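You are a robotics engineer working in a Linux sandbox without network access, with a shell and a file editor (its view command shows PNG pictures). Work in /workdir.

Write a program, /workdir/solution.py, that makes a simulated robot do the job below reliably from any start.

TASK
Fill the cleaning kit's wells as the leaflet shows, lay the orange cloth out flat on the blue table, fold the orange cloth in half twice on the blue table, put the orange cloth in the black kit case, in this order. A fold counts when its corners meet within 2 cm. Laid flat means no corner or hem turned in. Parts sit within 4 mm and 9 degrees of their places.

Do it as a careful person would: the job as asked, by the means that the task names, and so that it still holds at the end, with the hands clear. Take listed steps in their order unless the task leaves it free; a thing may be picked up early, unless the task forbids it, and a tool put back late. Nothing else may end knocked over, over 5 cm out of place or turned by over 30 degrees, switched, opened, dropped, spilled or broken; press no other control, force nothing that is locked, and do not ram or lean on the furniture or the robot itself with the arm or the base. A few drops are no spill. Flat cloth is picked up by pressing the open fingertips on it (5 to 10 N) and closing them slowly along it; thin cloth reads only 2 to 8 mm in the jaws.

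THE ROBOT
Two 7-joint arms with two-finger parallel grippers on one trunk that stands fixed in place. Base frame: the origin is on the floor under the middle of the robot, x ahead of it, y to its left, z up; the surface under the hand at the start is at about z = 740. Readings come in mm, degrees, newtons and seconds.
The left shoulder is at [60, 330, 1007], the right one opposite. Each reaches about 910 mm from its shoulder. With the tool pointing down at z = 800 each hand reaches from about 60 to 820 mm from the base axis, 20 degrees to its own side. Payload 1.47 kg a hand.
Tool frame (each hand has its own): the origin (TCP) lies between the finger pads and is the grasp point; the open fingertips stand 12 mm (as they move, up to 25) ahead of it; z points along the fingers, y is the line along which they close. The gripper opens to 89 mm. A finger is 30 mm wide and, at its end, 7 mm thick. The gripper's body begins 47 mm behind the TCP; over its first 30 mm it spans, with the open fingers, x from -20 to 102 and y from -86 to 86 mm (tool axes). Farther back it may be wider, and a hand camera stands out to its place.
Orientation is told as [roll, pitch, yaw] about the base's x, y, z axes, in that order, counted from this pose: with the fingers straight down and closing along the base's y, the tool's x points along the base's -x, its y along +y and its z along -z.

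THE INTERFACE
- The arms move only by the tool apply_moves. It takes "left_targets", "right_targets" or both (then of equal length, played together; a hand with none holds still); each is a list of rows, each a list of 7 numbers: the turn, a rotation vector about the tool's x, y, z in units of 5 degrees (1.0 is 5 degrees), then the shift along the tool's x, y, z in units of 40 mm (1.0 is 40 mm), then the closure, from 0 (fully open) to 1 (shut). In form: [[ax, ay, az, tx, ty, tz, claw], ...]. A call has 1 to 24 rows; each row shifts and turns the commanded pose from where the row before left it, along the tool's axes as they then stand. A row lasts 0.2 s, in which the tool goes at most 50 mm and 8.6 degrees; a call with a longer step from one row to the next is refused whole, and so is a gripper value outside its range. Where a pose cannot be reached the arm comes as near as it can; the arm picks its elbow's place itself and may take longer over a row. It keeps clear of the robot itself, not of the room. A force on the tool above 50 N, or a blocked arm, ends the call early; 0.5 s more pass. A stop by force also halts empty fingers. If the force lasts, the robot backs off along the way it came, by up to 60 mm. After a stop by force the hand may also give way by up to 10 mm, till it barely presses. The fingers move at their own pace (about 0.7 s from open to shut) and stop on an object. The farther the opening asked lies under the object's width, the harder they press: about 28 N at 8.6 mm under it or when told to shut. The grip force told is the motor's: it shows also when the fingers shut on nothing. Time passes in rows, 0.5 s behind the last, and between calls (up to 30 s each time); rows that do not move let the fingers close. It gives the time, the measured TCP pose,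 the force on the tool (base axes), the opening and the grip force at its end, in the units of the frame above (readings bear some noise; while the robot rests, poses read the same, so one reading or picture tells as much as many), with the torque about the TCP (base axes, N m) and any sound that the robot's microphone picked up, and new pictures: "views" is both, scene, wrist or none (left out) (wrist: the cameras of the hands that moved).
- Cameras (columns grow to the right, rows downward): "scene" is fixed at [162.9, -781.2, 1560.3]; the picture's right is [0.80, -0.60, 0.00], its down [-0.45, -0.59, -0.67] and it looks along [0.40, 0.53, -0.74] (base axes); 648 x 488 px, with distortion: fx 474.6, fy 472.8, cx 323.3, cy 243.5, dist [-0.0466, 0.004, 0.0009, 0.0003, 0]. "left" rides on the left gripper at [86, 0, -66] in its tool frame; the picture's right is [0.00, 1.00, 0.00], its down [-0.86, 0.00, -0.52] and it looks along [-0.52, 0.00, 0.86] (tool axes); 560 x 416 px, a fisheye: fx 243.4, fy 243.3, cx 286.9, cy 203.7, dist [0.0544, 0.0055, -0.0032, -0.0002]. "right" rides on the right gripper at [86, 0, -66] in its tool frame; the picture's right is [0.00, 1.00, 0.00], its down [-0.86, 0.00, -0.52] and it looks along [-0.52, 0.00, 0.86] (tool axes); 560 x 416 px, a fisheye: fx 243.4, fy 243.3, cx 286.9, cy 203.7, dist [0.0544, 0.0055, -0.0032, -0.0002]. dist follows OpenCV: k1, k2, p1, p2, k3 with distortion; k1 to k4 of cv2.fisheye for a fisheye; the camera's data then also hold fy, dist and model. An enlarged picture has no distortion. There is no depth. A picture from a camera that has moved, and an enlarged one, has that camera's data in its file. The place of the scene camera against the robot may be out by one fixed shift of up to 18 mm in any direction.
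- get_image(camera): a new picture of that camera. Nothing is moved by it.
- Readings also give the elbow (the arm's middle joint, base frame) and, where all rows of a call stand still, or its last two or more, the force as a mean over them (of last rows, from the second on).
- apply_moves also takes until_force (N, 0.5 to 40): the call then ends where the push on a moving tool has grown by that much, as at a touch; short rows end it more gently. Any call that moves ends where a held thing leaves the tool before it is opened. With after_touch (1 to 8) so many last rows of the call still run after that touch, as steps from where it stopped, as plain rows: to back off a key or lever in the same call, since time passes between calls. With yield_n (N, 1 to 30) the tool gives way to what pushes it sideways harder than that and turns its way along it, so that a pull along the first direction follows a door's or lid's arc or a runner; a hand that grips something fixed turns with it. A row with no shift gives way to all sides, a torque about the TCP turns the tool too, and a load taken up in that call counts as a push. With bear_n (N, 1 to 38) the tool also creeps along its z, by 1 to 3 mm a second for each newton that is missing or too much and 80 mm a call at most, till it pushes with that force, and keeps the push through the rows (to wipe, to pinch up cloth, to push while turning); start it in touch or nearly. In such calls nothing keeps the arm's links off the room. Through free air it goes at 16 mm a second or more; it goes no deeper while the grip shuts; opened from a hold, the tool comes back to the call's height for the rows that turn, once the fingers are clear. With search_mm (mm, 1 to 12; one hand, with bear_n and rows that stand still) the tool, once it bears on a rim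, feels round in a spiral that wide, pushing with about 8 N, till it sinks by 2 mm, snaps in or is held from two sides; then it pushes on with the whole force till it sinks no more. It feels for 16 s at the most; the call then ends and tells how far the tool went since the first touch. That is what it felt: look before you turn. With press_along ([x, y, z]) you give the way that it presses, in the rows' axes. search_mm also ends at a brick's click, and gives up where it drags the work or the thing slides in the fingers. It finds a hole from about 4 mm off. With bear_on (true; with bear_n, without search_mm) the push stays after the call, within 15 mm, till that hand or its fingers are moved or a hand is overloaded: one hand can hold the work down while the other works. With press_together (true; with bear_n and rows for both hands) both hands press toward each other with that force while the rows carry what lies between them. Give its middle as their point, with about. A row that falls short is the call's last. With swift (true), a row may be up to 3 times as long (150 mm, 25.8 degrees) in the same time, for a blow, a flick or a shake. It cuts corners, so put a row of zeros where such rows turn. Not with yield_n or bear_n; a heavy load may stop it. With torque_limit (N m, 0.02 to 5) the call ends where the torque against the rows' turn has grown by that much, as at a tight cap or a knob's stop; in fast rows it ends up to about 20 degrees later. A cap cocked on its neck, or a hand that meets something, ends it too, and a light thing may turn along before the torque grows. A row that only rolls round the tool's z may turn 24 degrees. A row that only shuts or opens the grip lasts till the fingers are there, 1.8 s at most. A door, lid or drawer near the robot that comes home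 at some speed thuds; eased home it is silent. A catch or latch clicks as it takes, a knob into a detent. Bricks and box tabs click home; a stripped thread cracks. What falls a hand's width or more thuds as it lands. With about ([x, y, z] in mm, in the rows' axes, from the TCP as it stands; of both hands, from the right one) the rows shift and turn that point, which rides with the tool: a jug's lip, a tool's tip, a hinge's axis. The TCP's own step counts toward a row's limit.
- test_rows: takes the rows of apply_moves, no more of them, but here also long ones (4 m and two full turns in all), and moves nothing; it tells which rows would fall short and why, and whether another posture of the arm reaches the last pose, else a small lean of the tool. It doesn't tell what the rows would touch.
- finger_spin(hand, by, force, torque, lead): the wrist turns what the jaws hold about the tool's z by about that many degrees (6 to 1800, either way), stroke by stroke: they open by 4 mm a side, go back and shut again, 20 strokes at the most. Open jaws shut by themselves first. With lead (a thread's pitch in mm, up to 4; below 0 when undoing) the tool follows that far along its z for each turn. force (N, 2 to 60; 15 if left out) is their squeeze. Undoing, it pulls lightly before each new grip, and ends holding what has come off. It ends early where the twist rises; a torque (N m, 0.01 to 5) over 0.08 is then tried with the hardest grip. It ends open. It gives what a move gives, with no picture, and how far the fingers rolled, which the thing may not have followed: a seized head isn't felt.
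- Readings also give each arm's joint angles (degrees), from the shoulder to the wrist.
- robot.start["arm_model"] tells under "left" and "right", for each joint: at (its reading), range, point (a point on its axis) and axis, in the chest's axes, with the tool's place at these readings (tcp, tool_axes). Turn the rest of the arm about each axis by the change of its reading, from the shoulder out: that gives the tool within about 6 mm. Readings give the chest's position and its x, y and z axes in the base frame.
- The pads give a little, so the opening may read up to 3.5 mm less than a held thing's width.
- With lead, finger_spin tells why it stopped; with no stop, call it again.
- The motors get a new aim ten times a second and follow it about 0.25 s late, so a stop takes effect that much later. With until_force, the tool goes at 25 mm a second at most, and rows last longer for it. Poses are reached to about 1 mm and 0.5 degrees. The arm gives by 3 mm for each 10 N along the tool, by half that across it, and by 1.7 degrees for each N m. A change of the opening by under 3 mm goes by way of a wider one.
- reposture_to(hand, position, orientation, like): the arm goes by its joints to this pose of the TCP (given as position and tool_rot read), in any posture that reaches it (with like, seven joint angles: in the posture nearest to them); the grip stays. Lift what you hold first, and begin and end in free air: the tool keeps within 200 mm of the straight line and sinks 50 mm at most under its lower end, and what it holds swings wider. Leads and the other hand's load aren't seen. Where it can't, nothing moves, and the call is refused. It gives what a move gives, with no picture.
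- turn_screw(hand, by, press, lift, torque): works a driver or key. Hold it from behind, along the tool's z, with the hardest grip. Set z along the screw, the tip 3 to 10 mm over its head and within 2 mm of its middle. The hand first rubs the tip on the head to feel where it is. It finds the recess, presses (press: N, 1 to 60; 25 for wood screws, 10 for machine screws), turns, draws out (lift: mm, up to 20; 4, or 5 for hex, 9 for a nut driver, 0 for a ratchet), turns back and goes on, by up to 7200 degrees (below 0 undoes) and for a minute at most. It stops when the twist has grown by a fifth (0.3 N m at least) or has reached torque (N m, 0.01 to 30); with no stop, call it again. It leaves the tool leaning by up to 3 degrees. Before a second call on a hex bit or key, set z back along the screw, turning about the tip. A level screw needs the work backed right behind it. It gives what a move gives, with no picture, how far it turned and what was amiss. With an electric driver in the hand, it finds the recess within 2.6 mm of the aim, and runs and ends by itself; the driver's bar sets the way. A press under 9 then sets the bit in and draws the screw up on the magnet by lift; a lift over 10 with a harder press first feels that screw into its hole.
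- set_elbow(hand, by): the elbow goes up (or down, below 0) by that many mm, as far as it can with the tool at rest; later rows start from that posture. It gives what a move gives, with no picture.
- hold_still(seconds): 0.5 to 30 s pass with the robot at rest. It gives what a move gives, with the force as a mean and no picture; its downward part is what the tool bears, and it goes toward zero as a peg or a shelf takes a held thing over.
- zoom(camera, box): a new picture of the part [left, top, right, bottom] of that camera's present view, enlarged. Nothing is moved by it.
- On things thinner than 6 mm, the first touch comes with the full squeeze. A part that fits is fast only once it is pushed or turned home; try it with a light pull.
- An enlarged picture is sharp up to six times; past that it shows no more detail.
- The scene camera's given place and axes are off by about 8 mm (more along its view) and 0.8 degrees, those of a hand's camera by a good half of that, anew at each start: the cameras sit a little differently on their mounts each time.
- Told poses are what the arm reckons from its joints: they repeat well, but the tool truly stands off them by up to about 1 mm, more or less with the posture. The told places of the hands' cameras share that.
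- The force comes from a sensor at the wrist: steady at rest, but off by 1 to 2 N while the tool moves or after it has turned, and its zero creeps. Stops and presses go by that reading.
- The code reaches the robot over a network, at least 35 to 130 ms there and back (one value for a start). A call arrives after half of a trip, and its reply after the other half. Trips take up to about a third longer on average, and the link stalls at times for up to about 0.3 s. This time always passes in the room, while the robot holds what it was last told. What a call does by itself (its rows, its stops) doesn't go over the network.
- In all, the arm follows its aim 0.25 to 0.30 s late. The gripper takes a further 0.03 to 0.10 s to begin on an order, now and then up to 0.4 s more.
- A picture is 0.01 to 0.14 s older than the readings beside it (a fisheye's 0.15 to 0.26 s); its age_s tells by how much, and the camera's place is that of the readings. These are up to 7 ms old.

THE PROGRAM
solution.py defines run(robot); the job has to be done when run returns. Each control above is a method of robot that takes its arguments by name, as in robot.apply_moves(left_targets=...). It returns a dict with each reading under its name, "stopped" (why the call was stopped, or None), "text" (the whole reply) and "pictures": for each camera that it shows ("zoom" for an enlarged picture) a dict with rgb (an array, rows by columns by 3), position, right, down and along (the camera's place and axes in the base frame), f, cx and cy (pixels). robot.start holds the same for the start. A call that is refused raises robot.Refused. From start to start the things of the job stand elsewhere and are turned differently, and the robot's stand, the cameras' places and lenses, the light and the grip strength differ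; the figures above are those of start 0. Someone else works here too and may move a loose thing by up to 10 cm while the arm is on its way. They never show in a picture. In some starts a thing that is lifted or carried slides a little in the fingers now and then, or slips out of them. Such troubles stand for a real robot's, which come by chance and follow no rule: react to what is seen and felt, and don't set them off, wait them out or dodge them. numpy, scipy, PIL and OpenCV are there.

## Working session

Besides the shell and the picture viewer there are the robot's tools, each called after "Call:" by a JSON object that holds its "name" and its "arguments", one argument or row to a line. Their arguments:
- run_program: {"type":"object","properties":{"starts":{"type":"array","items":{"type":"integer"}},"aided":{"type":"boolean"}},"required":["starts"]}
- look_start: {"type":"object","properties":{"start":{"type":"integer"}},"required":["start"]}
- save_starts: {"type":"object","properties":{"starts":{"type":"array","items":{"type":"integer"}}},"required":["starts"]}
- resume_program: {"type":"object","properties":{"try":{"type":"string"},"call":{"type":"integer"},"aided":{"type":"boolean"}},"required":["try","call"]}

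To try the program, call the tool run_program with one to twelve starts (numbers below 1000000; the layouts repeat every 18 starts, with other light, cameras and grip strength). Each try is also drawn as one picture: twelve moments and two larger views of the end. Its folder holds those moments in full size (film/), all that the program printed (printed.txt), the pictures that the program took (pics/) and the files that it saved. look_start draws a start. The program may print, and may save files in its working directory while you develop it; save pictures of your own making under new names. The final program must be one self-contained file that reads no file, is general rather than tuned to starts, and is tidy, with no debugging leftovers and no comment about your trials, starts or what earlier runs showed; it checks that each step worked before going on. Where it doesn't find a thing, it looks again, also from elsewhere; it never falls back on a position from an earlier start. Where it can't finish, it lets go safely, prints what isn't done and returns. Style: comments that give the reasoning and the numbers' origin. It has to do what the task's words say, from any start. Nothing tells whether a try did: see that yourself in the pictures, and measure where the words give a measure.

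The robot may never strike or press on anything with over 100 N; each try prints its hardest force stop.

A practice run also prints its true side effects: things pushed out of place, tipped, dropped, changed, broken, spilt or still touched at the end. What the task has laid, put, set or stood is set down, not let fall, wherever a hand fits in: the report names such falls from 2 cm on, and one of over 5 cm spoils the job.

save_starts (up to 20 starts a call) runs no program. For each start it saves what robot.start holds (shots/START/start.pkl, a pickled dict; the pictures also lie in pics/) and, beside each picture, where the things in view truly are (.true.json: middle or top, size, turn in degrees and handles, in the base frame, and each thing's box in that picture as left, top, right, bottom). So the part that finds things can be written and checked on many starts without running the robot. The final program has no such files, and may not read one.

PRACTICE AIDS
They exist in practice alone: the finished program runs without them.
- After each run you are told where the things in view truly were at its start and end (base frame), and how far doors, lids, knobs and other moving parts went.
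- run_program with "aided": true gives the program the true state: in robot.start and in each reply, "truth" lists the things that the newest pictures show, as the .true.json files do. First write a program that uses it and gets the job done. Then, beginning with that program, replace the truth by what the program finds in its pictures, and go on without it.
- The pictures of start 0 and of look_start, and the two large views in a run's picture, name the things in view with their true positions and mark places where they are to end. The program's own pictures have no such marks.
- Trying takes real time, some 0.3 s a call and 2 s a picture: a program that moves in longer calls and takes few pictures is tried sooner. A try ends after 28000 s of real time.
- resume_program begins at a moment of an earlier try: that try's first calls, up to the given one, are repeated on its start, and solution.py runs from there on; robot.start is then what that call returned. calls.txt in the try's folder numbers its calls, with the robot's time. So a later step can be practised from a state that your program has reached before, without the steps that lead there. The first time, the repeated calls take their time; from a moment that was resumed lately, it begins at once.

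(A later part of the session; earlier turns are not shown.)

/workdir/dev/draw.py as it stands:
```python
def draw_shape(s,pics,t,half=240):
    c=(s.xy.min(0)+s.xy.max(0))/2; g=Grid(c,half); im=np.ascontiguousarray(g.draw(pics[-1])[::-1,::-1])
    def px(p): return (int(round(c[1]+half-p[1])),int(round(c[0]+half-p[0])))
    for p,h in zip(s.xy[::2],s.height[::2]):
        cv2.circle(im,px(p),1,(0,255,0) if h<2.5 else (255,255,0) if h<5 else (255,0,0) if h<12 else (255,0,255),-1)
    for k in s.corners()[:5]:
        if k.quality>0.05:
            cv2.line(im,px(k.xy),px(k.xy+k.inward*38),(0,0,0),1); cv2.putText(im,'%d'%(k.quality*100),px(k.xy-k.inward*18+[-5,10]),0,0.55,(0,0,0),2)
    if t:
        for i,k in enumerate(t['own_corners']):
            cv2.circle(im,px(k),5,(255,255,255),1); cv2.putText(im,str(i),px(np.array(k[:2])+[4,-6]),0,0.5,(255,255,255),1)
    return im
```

```bash
cd /workdir && ls && wc -l src/*.py && cat build.sh && cat src/p3_kit.py
```

```text
__pycache__
build.sh
dev
final_058.py
pics
runs
shots
solution.py
src
src_042
src_043
src_046
src_048
src_057
src_058
src_063
start0
  292 src/p1_base.py
  218 src/p2_eyes.py
  491 src/p3_kit.py
  672 src/p4_cloth.py
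   46 src/p5_run.py
 1719 total
#!/bin/bash
cd /workdir; cat src/p[1-5]_*.py > dev/sol.py
if [ "$1" = final ]; then cp dev/sol.py solution.py; else cat dev/sol.py $1 dev/shim.py > solution.py; fi
python3 -m py_compile solution.py; python3 -m pyflakes dev/sol.py 2>/dev/null; wc -l dev/sol.py


# --------------------------------------------------------------------------------- kit

# The kit's sizes were triangulated from wrist pictures. The case's frame has its origin in
# the middle of the case and its first axis pointing from the tray to the wells.
CASE_HALF = np.array([140.0, 102.0])
TRAY_MIDDLE, TRAY_HALF = np.array([-36.0, 0.0]), 97.0
INSERT_MIDDLE, INSERT_HALF = np.array([100.5, 0.0]), np.array([38.0, 100.0])
FLOOR_Z, INSERT_Z = TABLE_Z + 4, TABLE_Z + 28

Part = namedtuple('Part', [
    'name', 'round', 'half', 'height',  # half is that of its footprint
    'grip',  # the TCP's height over its foot, which keeps the fingertips above the insert
    'well',  # in the case's frame
    'mark', 'mark_area',  # the colour that tells it from afar, and that patch's least and greatest area
    'pieces'])  # convex ones, the mark first: each a colour and its sections as (height, half size)
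PARTS = (  # in the leaflet's order
    Part('solvent bottle', True, (17, 17), 87, 61, (102, 62), 'cap blue', (70, 600),
         (('cap blue', (71, 9), (87, 9)), ('white', (1, 17), (62, 17), (71, 9)))),
    Part('swab tube', True, (11.5, 11.5), 82, 63, (102, 2), 'amber', (110, 1900),
         (('amber', (0, 11), (68, 11)), ('dark', (68, 11.5), (82, 11.5)))),
    Part('reel cleaner', False, (28, 14), 72, 62, (102, -60), 'green', (800, 6000),
         (('green', (0, (28, 14)), (72, (28, 14))),)),
)
Place = namedtuple('Place', 'foot up tilt label corners')  # of a part; the label's heading is None unless it stands


def outline(middle, half, is_round=False, degrees=12):
    """Points 4 mm apart round a rectangle or so many degrees round a circle, and the outward normals there."""
    if is_round:
        normals = direction(np.arange(0, 360, degrees))
        return middle + normals * half[0], normals
    points, normals = [], []
    for normal in direction(np.arange(0, 360, 90)):
        length = abs(left_of(normal)) @ half - 4
        for along in np.arange(-length, length + 1, 4):
            points.append(middle + normal * half + along * left_of(normal))
            normals.append(normal)
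    return np.array(points), np.array(normals)


class Case(namedtuple('Case', 'xy yaw')):
    def point(self, local):
        return self.xy + turned(local, self.yaw)

    def front(self):
        """The heading of the side with the slot."""
        return self.yaw - 90

    def distance(self, points):
        """How far the points lie outside the case."""
        return norm(np.maximum(abs(turned(points - self.xy, -self.yaw)) - CASE_HALF, 0))

    def within(self, points, middle, half):
        return np.all(abs(turned(points[..., :2] - self.xy, -self.yaw) - middle) < half, -1)

    def height(self, points):
        """The height of the case or else the table at these points, wells aside. The rim is about level with the insert."""
        zones = [self.within(points, TRAY_MIDDLE, TRAY_HALF), self.within(points, 0, CASE_HALF)]
        return np.select(zones, [FLOOR_Z, INSERT_Z], TABLE_Z)

    def fitted(self, pics, reach, only=None):
        """Fit the pale insert's edges, or with the yaw kept the rim of one part's well only."""
        rims = [outline(np.array(p.well), np.add(p.half, 0.6), p.round) for p in ([only] if only else PARTS)]
        edges = [(p, -n) for p, n in rims] + ([] if only else [outline(INSERT_MIDDLE, INSERT_HALF)])
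        local, darkward = (np.concatenate(e) for e in zip(*edges))
        case = self
        for span in (reach, reach / 2, 2.5):
            steps = np.arange(-span, span, 0.25)
            points, normals = case.point(local), turned(darkward, case.yaw)
            lines = at(points[:, None] + steps[:, None] * normals[:, None], INSERT_Z)
            pale = np.concatenate([map_coordinates(pic['rgb'].min(2).astype(float),
                                                   project(pic, lines).T[::-1], order=1, mode='nearest').T
                                   for pic in pics])
            drop = -gaussian_filter1d(pale, 2, order=1) / 0.25
            clear = drop.max(1) > 10  # grey levels per mm; the grain makes less than half of that
            if clear.mean() < 0.3:
                return None
            lever = np.radians(np.sum(left_of(points - case.xy) * normals, 1)) * (only is None)
            effect = np.tile(np.column_stack([normals, lever]), (len(pics), 1))[clear]
            found = steps[drop.argmax(1)][clear]
            change = robust_fit(lambda c: np.append(effect @ c - found, 0.01 * c), np.zeros(3))
            case = Case(case.xy + change[:2], case.yaw + change[2])
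        return case if np.sum(abs(effect @ change - found) < 1.5) > 0.35 * len(clear) else None


def find_case(pics, centre):
    """Match a dark tray beside a pale insert, with table all round, at every place and yaw."""
    grid = Grid(centre, 400, 4.0)
    seen = np.maximum(sum(grid.seen(pic, INSERT_Z).astype(np.float32) for pic in pics), 1)
    shares = [sum(grid.share(pic, colour, INSERT_Z) for pic in pics) / seen
              for colour in ('dark', 'white', 'table')]
    best, case = 0.2, None
    for yaw in range(0, 360, 5):
        local = turned(Grid((0, 0), 200, grid.cell).xy, -yaw)
        outside = np.max(abs(local) - CASE_HALF, -1)
        zones = (np.all(abs(local - TRAY_MIDDLE) < TRAY_HALF, -1),
                 np.all(abs(local - INSERT_MIDDLE) < INSERT_HALF, -1), (outside > 4) & (outside < 24))
        score = np.prod([cv2.filter2D(share, -1, zone / zone.sum(), borderType=cv2.BORDER_CONSTANT)
                         for share, zone in zip(shares, zones)], 0)
        if score.max() > best:
            best, case = score.max(), Case(grid.xy.reshape(-1, 2)[score.argmax()], yaw)
    return case and case.fitted(pics, 14)


def find_mark(pics, part):
    """Triangulate the part's mark. The drawings on the leaflet are too small to pass for it."""
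    sightings = []
    for number, pic in enumerate(pics):
        mask = cv2.morphologyEx(coloured(pic['rgb'], part.mark).astype(np.uint8), cv2.MORPH_OPEN, disc(1))
        _, _, stats, middles = cv2.connectedComponentsWithStats(cv2.morphologyEx(mask, cv2.MORPH_CLOSE, disc(5)))
        for label in np.argsort(-stats[1:, cv2.CC_STAT_AREA])[:6] + 1:
            way = rays(pic, middles[label])
            solid_angle = stats[label, cv2.CC_STAT_AREA] * (way @ pic['along']) ** 3 / pic['f'] ** 2
            sightings.append((number, pic['position'], np.eye(3) - np.outer(way, way), solid_angle))
    best, mark = 0.0, None
    for group in (*combinations(sightings, 2), *combinations(sightings, 3)):
        numbers, origins, across, solid_angles = (np.array(column) for column in zip(*group))
        if len(set(numbers)) < len(group):
            continue
        point = np.linalg.lstsq(across.sum(0), np.einsum('nij,nj->i', across, origins), rcond=None)[0]
        miss = norm(np.einsum('nij,nj->ni', across, point - origins)).max()
        areas = solid_angles * norm(point - origins) ** 2
        fits = (miss < 10 and -5 < point[2] - TABLE_Z < 125 and areas.min() > 0.2 * part.mark_area[0]
                and part.mark_area[0] < areas.max() < part.mark_area[1])
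        score = np.sqrt(areas).sum() * (1 - miss / 30)
        if fits and score > best:
            best, mark = score, point
    return mark


def pieces(part):
    """The colour and the corners of each of the part's pieces, as it stands on the origin."""
    ring = direction(np.arange(0, 360, 20)) if part.round else np.array([(1, 1), (1, -1), (-1, -1), (-1, 1)])
    return {colour: np.vstack([at(ring * half, z) for z, half in sections]) for colour, *sections in part.pieces}


def evidence(pic, colour, case):
    """Layers: the picture's logarithm, and where it has that colour. White on the insert tells nothing."""
    own = coloured(pic['rgb'], colour) - np.float32(0.3)
    if colour == 'white':
        own[case.within(on_plane(pic, np.indices(own.shape[::-1]).T, INSERT_Z), INSERT_MIDDLE, INSERT_HALF)] = 0
    return np.dstack([cv2.GaussianBlur(np.log(pic['rgb'] + np.float32(20)), (0, 0), 1), own])


def likeness(pic, layers, corners, reach):
    """Rates many poses of a piece: by the contrast across its outline, and by its colour within."""
    def read(pixels):
        return cv2.remap(layers, pixels.astype(np.float32), None, cv2.INTER_LINEAR)

    pixels = project(pic, corners)
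    hull = np.take_along_axis(pixels, (pixels @ direction(np.arange(0, 360, 20)).T).argmax(1)[..., None], 1)
    middle, steps = pixels.mean(1, keepdims=True), (np.roll(hull, -1, 1) - hull).repeat(6, 1) / 6
    line, across = hull[:, :1] + steps.cumsum(1) - steps / 2, left_of(unit(steps)) * reach
    edge = np.tanh(norm((read(line + across) - read(line - across))[..., :3]) / 0.2)  # white on white makes 0.2
    fill = np.mean([read(middle + np.sqrt(k / 6) * (line - middle))[..., 3] for k in (1, 3, 5)], 0)
    scale = norm(corners.mean(1, keepdims=True) - pic['position']) / pic['f']
    length, area = norm(steps) * scale, cross(line - middle, steps) / 2 * scale ** 2
    return np.sum((edge - 0.3) * length + fill * area / 8, 1)  # at the parts' size both then weigh alike


def fit_pose(pics, part, mark, case):
    """The part's foot and axes, however it lies: the best of many random poses, bettered by ever smaller steps."""
    model, chance = pieces(part), np.random.default_rng(0)
    pivot = model[part.mark].mean(0)
    layers = {colour: [evidence(pic, colour, case) for pic in pics] for colour in model}

    def rate(places, turns, spread):
        """A part sinks into nothing but a well, and what is in there doesn't show."""
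        score, clearances = 0.0, []
        for colour, points in model.items():
            corners = places[:, None] + (points - pivot) @ turns.inv().as_matrix()
            in_well = np.any([case.within(corners, p.well, np.add(p.half, 4 + spread)) for p in PARTS], 0)
            clearances.append(corners[..., 2] - np.where(in_well, FLOOR_Z, case.height(corners)))
            corners[in_well, 2] = np.maximum(corners[in_well, 2], INSERT_Z)
            score += sum(likeness(*view, corners, 1.5 + spread) for view in zip(pics, layers[colour]))
        sunk = np.clip(-np.hstack(clearances) - 3 - 2 * spread, 0, 5).mean(1)
        return score - 100 * sunk

    def best_of(places, turns, doubt):
        places = np.broadcast_to(places, (len(turns), 3))
        scores = rate(places, turns, doubt)
        for count in (24, 20, 16, 12, 8, 6, 4, 3, 2):
            kept, spread = np.argsort(-scores)[:count].repeat(240 // count), max(doubt * count / 24, 0.5)
            steps = chance.normal(0, spread, (240, 6)) * np.tile(np.linspace(0, 1, 240 // count), count)[:, None]
            places, turns = places[kept] + steps[:, :3], Rot.from_rotvec(steps[:, 3:] / 30) * turns[kept]
            scores = rate(places, turns, spread).reshape(count, -1)
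            scores = np.where(scores == scores.max(1, keepdims=True), scores, -np.inf).ravel()  # one from each
        best = int(scores.argmax())
        return scores[best], places[best], turns[best]

    def window(end):
        """Only its window, 38 long, tells the reel's top from its foot."""
        along = np.arange(-26, 27)
        points = place + end * 36 * axes[:, 2] + np.outer(along, axes[:, 0])
        return sum(max(end * axes[:, 2] @ unit(pic['position'] - place), 0) * np.sign(abs(along) - 19)
                   @ map_coordinates(layer[..., 3], project(pic, points).T[::-1], order=1)
                   for pic, layer in zip(pics, layers[part.mark]))

    upright = Rot.from_rotvec(np.outer(case.yaw + np.arange(0, 180, 7.5), (0, 0, 1)), degrees=True)
    feet = at(mark, case.height(mark)), at(case.point(part.well), FLOOR_Z)
    fits = [best_of(foot + pivot, upright, 2) for foot in feet]  # the likeliest poses get a search of their own
    fits.append(best_of(mark, Rot.from_quat(chance.normal(size=(600, 4))), 5))
    fits.append(best_of(fits[-1][1], fits[-1][2] * Rot.create_group('O'), 3))  # quarter and half turns look alike
    _, place, turn = max(fits, key=lambda fit: fit[0])
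    axes = turn.as_matrix()
    if not part.round and window(-1) > window(1):
        axes = axes * (1, -1, -1)
    return place - axes @ pivot, axes


def label_heading(pics, part, foot, long_side):
    """The heading that a standing part's label faces, from pictures all round it.

    On all three parts the print crosses the heights from 35 to 60, where the bare body is plain.
    """
    def columns(pic, points):
        pixels = project(pic, [at(points, foot[2] + height) for height in range(35, 60)])
        return np.log(cv2.remap(pic['rgb'], pixels.astype(np.float32), None, cv2.INTER_LINEAR) + 20.0)

    def axis(pic):
        """Midway between a round part's edges: 1 mm aside would turn the tube's label by 5 degrees."""
        across = left_of(unit((pic['position'] - foot)[:2]))
        trials = foot[:2] + np.outer(np.arange(-4, 4, 0.2), across)
        edges = [np.subtract(*(columns(pic, trials + (side * part.half[0] + step) * across) for step in (-1, 1)))
                 for side in (-1, 1)]
        return trials[norm(np.array(edges)).sum((0, 1)).argmax()] if part.round else foot[:2]

    ring, normals = (turned(v, long_side) for v in outline(0, np.array(part.half), part.round, 2))
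    contrasts = [np.ptp(gaussian_filter1d(columns(pic, axis(pic) + ring)[..., 0], 1, axis=0), axis=0) for pic in pics]
    squarest = np.argmax([normals @ unit((pic['position'] - foot)[:2]) for pic in pics], 0)
    printed = np.choose(squarest, contrasts).clip(0, 0.7)  # print halves the red at the least, shading far less
    headings = np.arange(360) if part.round else long_side + np.array([-90, 90])
    labels = np.clip(direction(headings) @ normals.T, 0.17, 0.5)  # a label ends 70 degrees aside: between 60 and 80
    return headings[np.argmax(labels @ printed)]


class Table:
    """Where the table top is free: places that some picture shows bare or under the cloth."""

    def __init__(self, pics):
        self.grid = Grid((550, 50), 640, 4.0)
        self.free = np.zeros(self.grid.xy.shape[:2], bool)
        self.add(pics)

    def add(self, pics):
        for pic in pics:
            self.free |= self.grid.share(pic, 'table') + self.grid.share(pic, 'orange') > 0.5

    def clearance(self, case):
        """A map of the distance to the table's edge and the leaflet; case and parts don't count."""
        free = (self.free | (case.distance(self.grid.xy) < 20)).astype(np.uint8)
        free = cv2.morphologyEx(cv2.medianBlur(free, 5), cv2.MORPH_CLOSE, disc(10))
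        return cv2.distanceTransform(free, cv2.DIST_L2, 5) * self.grid.cell


class Kit:
    """Stands the three parts in their wells with the right hand."""
    HAND = 'right'
    CARRY_Z = TABLE_Z + 118  # a part's foot clears the seated bottle even after sliding 25 in the fingers
    SEARCH = np.array([(560, -180), (520, -360), (560, 20), (660, -220)], float)  # covers its reach

    def __init__(self, arms, eyes, table):
        self.arms, self.eyes, self.table = arms, eyes, table
        self.case, self.marks, self.seated, self.taken_at = None, {}, set(), None

    def survey(self):
        """Find the case and the parts afresh, since any of them may have been moved."""
        pics, case, self.marks = [], None, {}
        for centre in self.SEARCH:
            pics = pics[-2:] + self.eyes.views(self.HAND, centre, 330)
            self.table.add(pics[-3:])
            case = case or find_case(pics[-3:], centre)
            for part in PARTS:
                mark = None if part in self.marks else find_mark(pics, part)
                if mark is not None:
                    self.marks[part] = mark
            if case and len(self.marks) == len(PARTS):
                break
        if not case:
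            raise Setback('the kit case is not to be seen')
        self.case = case

    def locate(self, part):
        """Look at the part from four sides, 30 degrees off the vertical, with the fingers above the leaflet."""
        hand, mark, pics = self.HAND, self.marks[part], []
        for yaw in mid_yaw(hand, mark) + np.array([135, 45, -45, -135]):
            with suppress(Setback):  # a picture from as far as the hand got will do
                self.arms.travel({hand: self.eyes.over(hand, mark[:2] - 170 * direction(yaw), 345, yaw, tilt=0)})
            pics.append(self.eyes.shot(hand, np.vstack([square(mark, 85, TABLE_Z + z) for z in (0, 60)])))
        foot, axes = fit_pose(pics, part, mark, self.case)
        tilt, label = np.degrees(np.arctan2(norm(axes[:2, 2]), axes[2, 2])), None
        if tilt < 12:  # at 15 the tube would topple
            floor = TABLE_Z if self.case.distance(foot[:2]) else FLOOR_Z
            foot[2] = min(floor, INSERT_Z, key=lambda z: abs(z - foot[2]))
            label = label_heading(pics, part, foot, heading(axes[:, 0]))
        return Place(foot, axes[:, 2], tilt, label, foot + np.vstack(list(pieces(part).values())) @ axes.T)

    def first_misplaced(self):
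        """The first part in sight that doesn't sit as the leaflet shows, and its place."""
        for part in filter(self.marks.__contains__, PARTS):
            well = at(self.case.point(part.well), FLOOR_Z)
            if part in self.seated and norm((self.marks[part] - well)[:2]) < 13:  # a mark is triangulated to about 8
                continue
            self.seated.discard(part)
            place = self.locate(part)
            if norm(place.foot - well) > 8 or place.tilt > 5 or abs(wrap(place.label - self.case.front())) > 8:
                return part, place
            self.seated.add(part)
        return None, None

    def fill(self):
        """Survey, deal with the first part that is out of place, and so on: five goes for each part."""
        self.arms.park(OTHER[self.HAND])
        for _ in range(15):
            self.survey()
            part, place = self.first_misplaced()
            if not part:
                break
            try:
                if place.label is None:
                    print(f'{part.name}: it has fallen over')
                    self.stand_up(part, place)
                else:
                    self.insert(part, *self.pick(part, place))
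            except Setback as setback:
                print(f'{part.name}: {setback}')
                with suppress(Setback):  # it may slip on the way back too
                    self.put_back(part)
        missing = [part.name for part in PARTS if part not in self.seated]
        if missing:
            raise Setback('not in its well: ' + ', '.join(missing))

    def room(self, part, xy, yaw, gap, low=False):
        """How much room the hand has there, counted up to 20 mm. Unless it is low, its body passes over the parts."""
        # In the hand's own plan: the knuckles stand 30 outside the pads, the camera 102 to one side, or 130 if it leans.
        camera = 130 if low else 102
        knuckles = xy + turned(outline(0, np.array([15, gap / 2 + 30]))[0], yaw)
        body = xy + turned(outline(np.array([45 - camera, 0]) / 2, np.array([45 + camera, 40]) / 2)[0], yaw)
        whole = np.vstack([knuckles, body])
        room = self.table.grid.read(self.table.clearance(self.case), whole).min()
        for other, mark in self.marks.items():
            if other != part:
                room = min(room, norm((whole if low else knuckles) - mark[:2]).min() - other.half[0])
        return min(room, 20.0)

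    def hover(self, part, place, q, gap):
        """Bring the open hand over the part. Its colour must show where it should, and hardly anywhere near by."""
        self.arms.travel({self.HAND: q}, gaps={self.HAND: gap})
        pic = self.eyes.shot(self.HAND, np.vstack([square(corner, 25, corner[2]) for corner in place.corners]))
        hull, mask = cv2.convexHull(project(pic, place.corners).astype(np.int32)), coloured(pic['rgb'], part.mark)
        inside = cv2.fillConvexPoly(np.zeros(mask.shape, np.uint8), hull, 1) & mask
        if inside.mean() < max(0.003, 0.7 * mask.mean()):
            raise Setback('it is no longer where it was seen')

    def close_on(self, part):
        """The pads give, so the opening may read up to 3.5 under the part's width."""
        arms, hand = self.arms, self.HAND
        self.taken_at, gap = arms.pose(hand), arms.opening[hand]
        arms.grip({hand: 0})
        if not 2 * min(part.half) - 6 < arms.gap(hand) < gap - 6:
            arms.grip({hand: gap})
            raise Setback('the fingers did not close on it')

    def nudge(self, part, place):
        """Stroke a lying part away from the case's wall, to make room for a finger between them."""
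        arms, hand = self.arms, self.HAND
        spot = place.foot + 36 * place.up
        xy, yaw = spot[:2], closing_along(hand, spot, left_of(place.up))
        way = unit(xy - self.case.xy if self.case.distance(xy) else self.case.point(TRAY_MIDDLE) - xy)
        middle = by_tips(hand, xy, spot[2] - TABLE_Z, yaw, -20 * direction(yaw))
        self.hover(part, place, middle + 95 * UP, 50)
        for length in (14, 28):  # it rolls half as far, and has to stay under the tips, which are 14 thick
            arms.travel({hand: middle + 45 * UP}, gaps={hand: 2})
            creep = np.clip(arms.force(hand)[2], -2, 3)
            if arms.feel({hand: middle}, step=3, until_force=3):
                arms.feel({hand: arms.shifted(hand, length * way)}, step=2, bear_n=4 + creep)

    def take_fallen(self, part, place):
        """Close on it, if there is a way. Gives the hand's pitch that would stand it up, if there is one."""
        arms, hand, footward = self.arms, self.HAND, -unit(place.up[:2])
        middle = mid_yaw(hand, place.foot)
        crosswise = middle + np.clip(wrap(heading(footward) - middle), -165, 165)
        # Best is a grip 52 from the foot, leaning toward the top as far as the camera allows: with less of either,
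        # the wrist meets the rim before the part stands. A lean of 20 the other way lifts the camera over anything.
        # The last resort is to take it from end to end.
        for yaw, along, lean in ((crosswise, 52, 18), (crosswise, 52, -20),
                                 (closing_along(hand, place.foot, footward), part.height / 2, -20)):
            spot = place.foot + along * place.up
            xy, gap = spot[:2], np.ptp(place.corners[:, :2] @ direction(yaw + 90)) + 14
            under = self.case.height(xy + turned(outline(0, np.array([19, gap / 2 + 10]))[0], yaw)).max()
            if gap > MAX_GAP or under > spot[2] - 6 or lean > 0 and self.room(part, xy, yaw, gap, low=True) < 10:
                continue
            grip = by_tips(hand, xy, max(spot[2] - 12, under + 7) - TABLE_Z, yaw, lean * direction(yaw), gap - 14)
            self.hover(part, place, grip + 95 * UP, gap)
            if not arms.feel({hand: grip}, step=10, until_force=6):
                self.close_on(part)
                return place.tilt - grip[4:] @ footward if yaw == crosswise else np.inf
        self.nudge(part, place)
        raise Setback('the fingers have no room round it')

    def stand_up(self, part, place):
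        """Stand a part that has fallen over in the empty tray, or at least lay it there where there is room."""
        arms, hand, tray = self.arms, self.HAND, self.case.point(TRAY_MIDDLE)
        pitch = self.take_fallen(part, place)
        if pitch < 90:
            pitch, yaw = min(pitch, 80), 120  # the wrist then lies on the robot's side, away from the wells
        else:
            pitch, yaw = 20, max(range(90, 300, 30), key=lambda yaw: self.room(part, tray, yaw, 70, low=True))
        down = [by_tips(hand, tray, height, yaw, -pitch * direction(yaw)) for height in (170, 72, 5)]
        arms.move({hand: [arms.shifted(hand, z=130), by_tips(hand, tray, 170, yaw), *down[:2]]}, step=25)
        arms.feel({hand: down[2]}, step=3, until_force=3)
        arms.grip({hand: arms.gap(hand) + 22}, rows=4)
        arms.move({hand: arms.shifted(hand, z=120)}, step=20)
        arms.move({hand: by_tips(hand, tray, 200, yaw)})

    def yaw_in_well(self, part, twist):
        """The leaflet shows all labels toward the case's front."""
        middle = mid_yaw(self.HAND, self.case.point(part.well))
        return middle + wrap(self.case.front() + twist - middle)

    def pick(self, part, place):
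        """Lift the standing part. Gives the hand's yaw against the part's label, and its pitch."""
        arms, hand = self.arms, self.HAND
        spot = place.foot + part.grip * place.up
        xy, label, middle = spot[:2], place.label, mid_yaw(hand, spot)
        # Each grip is a yaw and the width that it closes on; the jaws open 9 mm wider a side.
        if part.round:
            grips = [(middle + turn, 2 * part.half[0]) for turn in range(-150, 151, 15)]
        else:
            grips = [(middle + wrap(label + 90 * n - middle), 2 * part.half[n % 2]) for n in range(4)]

        def merit(yaw, width):
            """Room counts most, unless the wrist comes near its stop here or at the well."""
            at_well = self.yaw_in_well(part, yaw - label) - mid_yaw(hand, self.case.point(part.well))
            wound = max(abs(yaw - middle), abs(at_well))
            return self.room(part, xy, yaw, width + 18) - width / 8 - wound / 40 - 3 * max(wound - 150, 0)

        yaw, width = max(grips, key=lambda grip: merit(*grip))
        self.hover(part, place, pose(at(xy, place.foot[2] + part.height + 38), yaw), width + 18)
        arms.move({hand: pose(spot, yaw)}, step=10, until_force=6)
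        self.close_on(part)
        pitch = arms.pose(hand)[4:] @ direction(yaw)  # far out the hand leans; the pads undo only the sideways part
        arms.move({hand: arms.shifted(hand, z=self.CARRY_Z - place.foot[2])}, step=25)
        return yaw - label, pitch

    def insert(self, part, twist, pitch):
        """The wells leave under 1 mm of play, so the rim is measured from right above and then felt for."""
        arms, hand = self.arms, self.HAND
        for _ in range(3):
            well = self.case.point(part.well)
            above = self.eyes.over(hand, well, 0, self.yaw_in_well(part, twist), tilt=0)
            above[2] = self.CARRY_Z + part.grip
            arms.move({hand: above}, step=22)
            pic = self.eyes.shot(hand, square(well, 110, INSERT_Z))
            case = self.case.fitted([pic], 10)
            case = case and case.fitted([pic], 3, only=part)
            if not case:
                raise Setback('the case is no longer where it was seen')
            self.case = case
            if norm(case.point(part.well) - well) < 6:
                break
        yaw = self.yaw_in_well(part, twist)
        high, low, home = (pose(at(self.case.point(part.well), z + part.grip), yaw, pitch * direction(yaw))
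                           for z in (self.CARRY_Z, INSERT_Z + 30, FLOOR_Z - 12))
        arms.move({hand: [high, low]}, step=25)
        creep = np.clip(arms.force(hand)[2], -3, 3)
        arms.feel({hand: home}, step=3, until_force=4)
        inside = max(INSERT_Z + part.grip - 5, arms.tcp(hand)[2] - 10)  # it may have slid down in the fingers
        arms.grip({hand: 0}, rows=12, bear_n=7 + creep)
        if arms.force(hand)[2] < 4 + creep:  # it has only now slipped off the rim
            arms.feel({hand: arms.shifted(hand, z=home[2] - arms.tcp(hand)[2])}, step=3, until_force=5)
        if arms.tcp(hand)[2] > inside:
            felt = arms.grip({hand: 0}, rows=4, bear_n=8, search_mm=5)
            if arms.tcp(hand)[2] > inside and 'held from two sides' not in (felt or ''):
                raise Setback('it did not go into its well')
        self.let_go()

    def let_go(self):
        """Open by 7 a side only, for the neighbouring parts."""
        self.arms.grip({self.HAND: self.arms.gap(self.HAND) + 14})
        self.arms.move({self.HAND: self.arms.shifted(self.HAND, z=70)}, step=20)

    def put_back(self, part):
        """After a setback, set what the hand still holds down where it came from; it may have slid in the fingers."""
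        arms, hand = self.arms, self.HAND
        if arms.opening[hand] < 1 and arms.gap(hand) > 10:
            arms.travel({hand: self.taken_at + 40 * UP}, height=self.CARRY_Z + part.grip, step=30)
            arms.feel({hand: self.taken_at - 10 * UP}, step=3, until_force=4)
            self.let_go()
```

```bash
cd /workdir && cat dev/e11.py && cat dev/watch.py && ./build.sh dev/e11.py && awk 'length>120{print FILENAME": "FNR": "length}' src/*.py; cat dev/K2
```

```text
def do_job(arms, to_do):
    eyes = Eyes(arms)
    pics = eyes.calibrate()
    table = Table(pics['left'] + pics['right'])
    kit = Kit(arms, eyes, table); real=kit.insert; todo={p:1 for p in PARTS}; hand='right'
    rng=np.random.default_rng(int(abs(eyes.mount['left'][0])*1e6))
    def insert(part,twist,pitch):
        if not todo[part]: return real(part,twist,pitch)
        todo[part]-=1
        well=kit.case.point(part.well); yaw=kit.yaw_in_well(part,twist); above=eyes.over(hand,well,0,yaw,tilt=0); above[2]=kit.CARRY_Z+part.grip
        P=np.array([arms.pose(hand),above,pose(at(well,above[2]),yaw)])
        while True:
            i=rng.integers(2); q=P[i]+rng.random()*(P[i+1]-P[i])
            if kit.case.distance(q[:2])<part.half[1] and abs(turned(q[:2]-kit.case.point(TRAY_MIDDLE),-kit.case.yaw)).max()>97-part.half[1]: break
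        d=at(unit((P[i+1]-P[i])[:2]),0)
        arms.move({hand:q-[*(38*d),0,0,0]})
        rows=arms.rows({hand:q+[*(26*d),0,0,0]},22,8,{})
        for r in rows[hand][1:]: r[6]=arms.claw(arms.gap(hand)+6)
        arms.play(rows); arms.grip({hand:60},rows=8); arms.grip({hand:0})
        arms.travel({hand:eyes.over(hand,kit.case.xy+(-60,100),330)},gaps={hand:89})
        _snap('drop',eyes.shot(hand,square(q[:2],130,760))['rgb']); _log('NOTE DROP',part.name[:4],_TRUTH[part.name]['v'][0][2]-740,_TRUTH[part.name]['v'][2])
        raise Setback('dropped')
    kit.insert=insert
    kit.fill(); to_do.clear()
def _w(r,s):
    _log('SURVEY case',_f(s.case.xy,1),round(s.case.yaw,1),{p.name[:4]:_f(m) for p,m in s.marks.items()},[int(p in s.seated) for p in PARTS])
_watch(Kit,'survey',_w)
def _w(r,pics,part,mark,case):
    t=_TRUTH.get(part.name); _keep('fit',(part.name,mark,tuple(case),pics,t)); c=r[0]+r[1][:,2]*part.height/2
    _log('FIT',part.name[:4],_f(c),'tilt',round(np.degrees(np.arccos(min(r[1][2,2],1)))),'hd',round(heading(r[1][:,2])),t and ('err',_f(c-t['centre'],1),t['tilt'],t['yaw']))
_watch(globals(),'fit_pose',_w)
_watch(Kit,'nudge',lambda *a:_log('NOTE nudge'))
def _w(r,s): _log('CAL',{h:(_f(s.mount[h],2),_f(s.gain[h],2)) for h in HANDS}); _keep('cal',(s.mount,s.gain))
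_watch(Eyes,'calibrate',_w)
_sys.path.insert(0,'/workdir/dev')
exec(open('/workdir/dev/draw.py').read(),globals())
def _w(r,s,pics,grid):
    t=_TRUTH.get('orange cloth'); _keep('shape',(pics,grid.xy[len(grid.xy)//2,len(grid.xy)//2].copy(),len(grid.xy)//2,t))
    _snap('shape',draw_shape(s,pics,t))
    K=np.array(t['own_corners'])[:,:2] if t else np.zeros((4,2)); q=s.quad()
    _log('SHAPE area %.3f'%(s.area/SIDE**2),t and t['lies_open'],'corners',[(_f(c.xy),round(c.quality,2).item(),int(norm(K-c.xy).argmin()),int(norm(K-c.xy).min())) for c in s.corners()[:5]],'sides',_f(norm(q-np.roll(q,1,0))),'lack',_f([-s.depth(c) for c in q]),'K',t and _f(t['own_corners']))
_watch(Shape,'__init__',_w)
def _w(r,s,*a): _log('PLACE',s.place,s.edge); _keep('ctx',(s.eyes.mount,s.eyes.gain,s.table.free,tuple(s.case)))
_watch(Cloth,'__init__',_w)

_watch(globals(),'near_edge',lambda r,p,g,e:_log('EDGE %.1f'%r))
def _pre(name):
    fn=getattr(Cloth,name)
    def wrapped(*a,**k): _log('STEP',name if name!='fold' else 'fold_once' if a[1].area>6e4 else 'fold_again',_CALL[0]); return fn(*a,**k)
    setattr(Cloth,name,wrapped)
for _n in ('lay_by_one','lay_by_hem','smooth','lay_by_edge','fold','slide','stow','fetch','draw_back'):
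    if hasattr(Cloth,_n): _pre(_n)
_watch(Cloth,'take',lambda r,*a:r or _log('NOTE retake'))
def _w(r,s,cam,p):
    if cam=='scene': _snap('scene',r['rgb']); _keep('scene',(r,p.mean(0)))
_watch(Eyes,'zoom',_w)
_watch(Cloth,'take_at_edge',lambda r,*a:_log('DRAWN',_f(r[1],1)))

def _w(r,pics,part,foot,ls):
    t=_TRUTH.get(part.name); _log('LABEL',part.name,round(r),t and round(wrap(r-t['yaw']+90)))
_watch(globals(),'label_heading',_w)
1719 dev/sol.py
src/p3_kit.py: 59: 124
src/p3_kit.py: 337: 121
#!/usr/bin/env python3
import sys,glob,re
for d in sorted(glob.glob('/workdir/runs/%s*'%sys.argv[1])):
    out=[];n=0
    for l in open(d+'/log.txt'):
        if l[0].isdigit(): n=l.split()[0]
        if l.startswith('FIT'):
            m=re.match(r"FIT (\w+) \[(.*?)\] tilt (\d+) hd (\S+) \('err', (\[.*?\]), (\d+)",l)
            if not m: out.append('|'+l[4:6]+l[9:].split(' hd')[0].replace(' ','')); continue
            e=eval(m[5]); bad=max(map(abs,e))>5 or abs(int(m[3])-int(m[6]))>4
            out.append(f"|{n}:{m[1][:2]}{'' if int(m[6])<3 else ' t'+m[6]}"+(f" BAD{[round(x) for x in e]}t{m[3]}" if bad else ''))
        elif l.startswith('LABEL') and l.split()[-1]!='None' and abs(int(l.split()[-1]))>4: out.append('lab'+l.split()[-1])
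        elif l.startswith('NOTE'): out.append(l.split()[1])
        elif 'search_mm' in l: out.append('srch')
        elif l.startswith(('PRINT','CRASH')) and not re.search('fallen|dropped|not done|all done',l):
            t=l.strip().split(': ',1)[-1]
            for a,b in(('left the tool','slip'),('no longer','gone'),('did not close','noclose'),('force on the tool changed','touch'),('out of reach','reach')):
                if a in t: t=b
            out.append(t[-70:])
    print(d.split('start')[1],' '.join(out))
```

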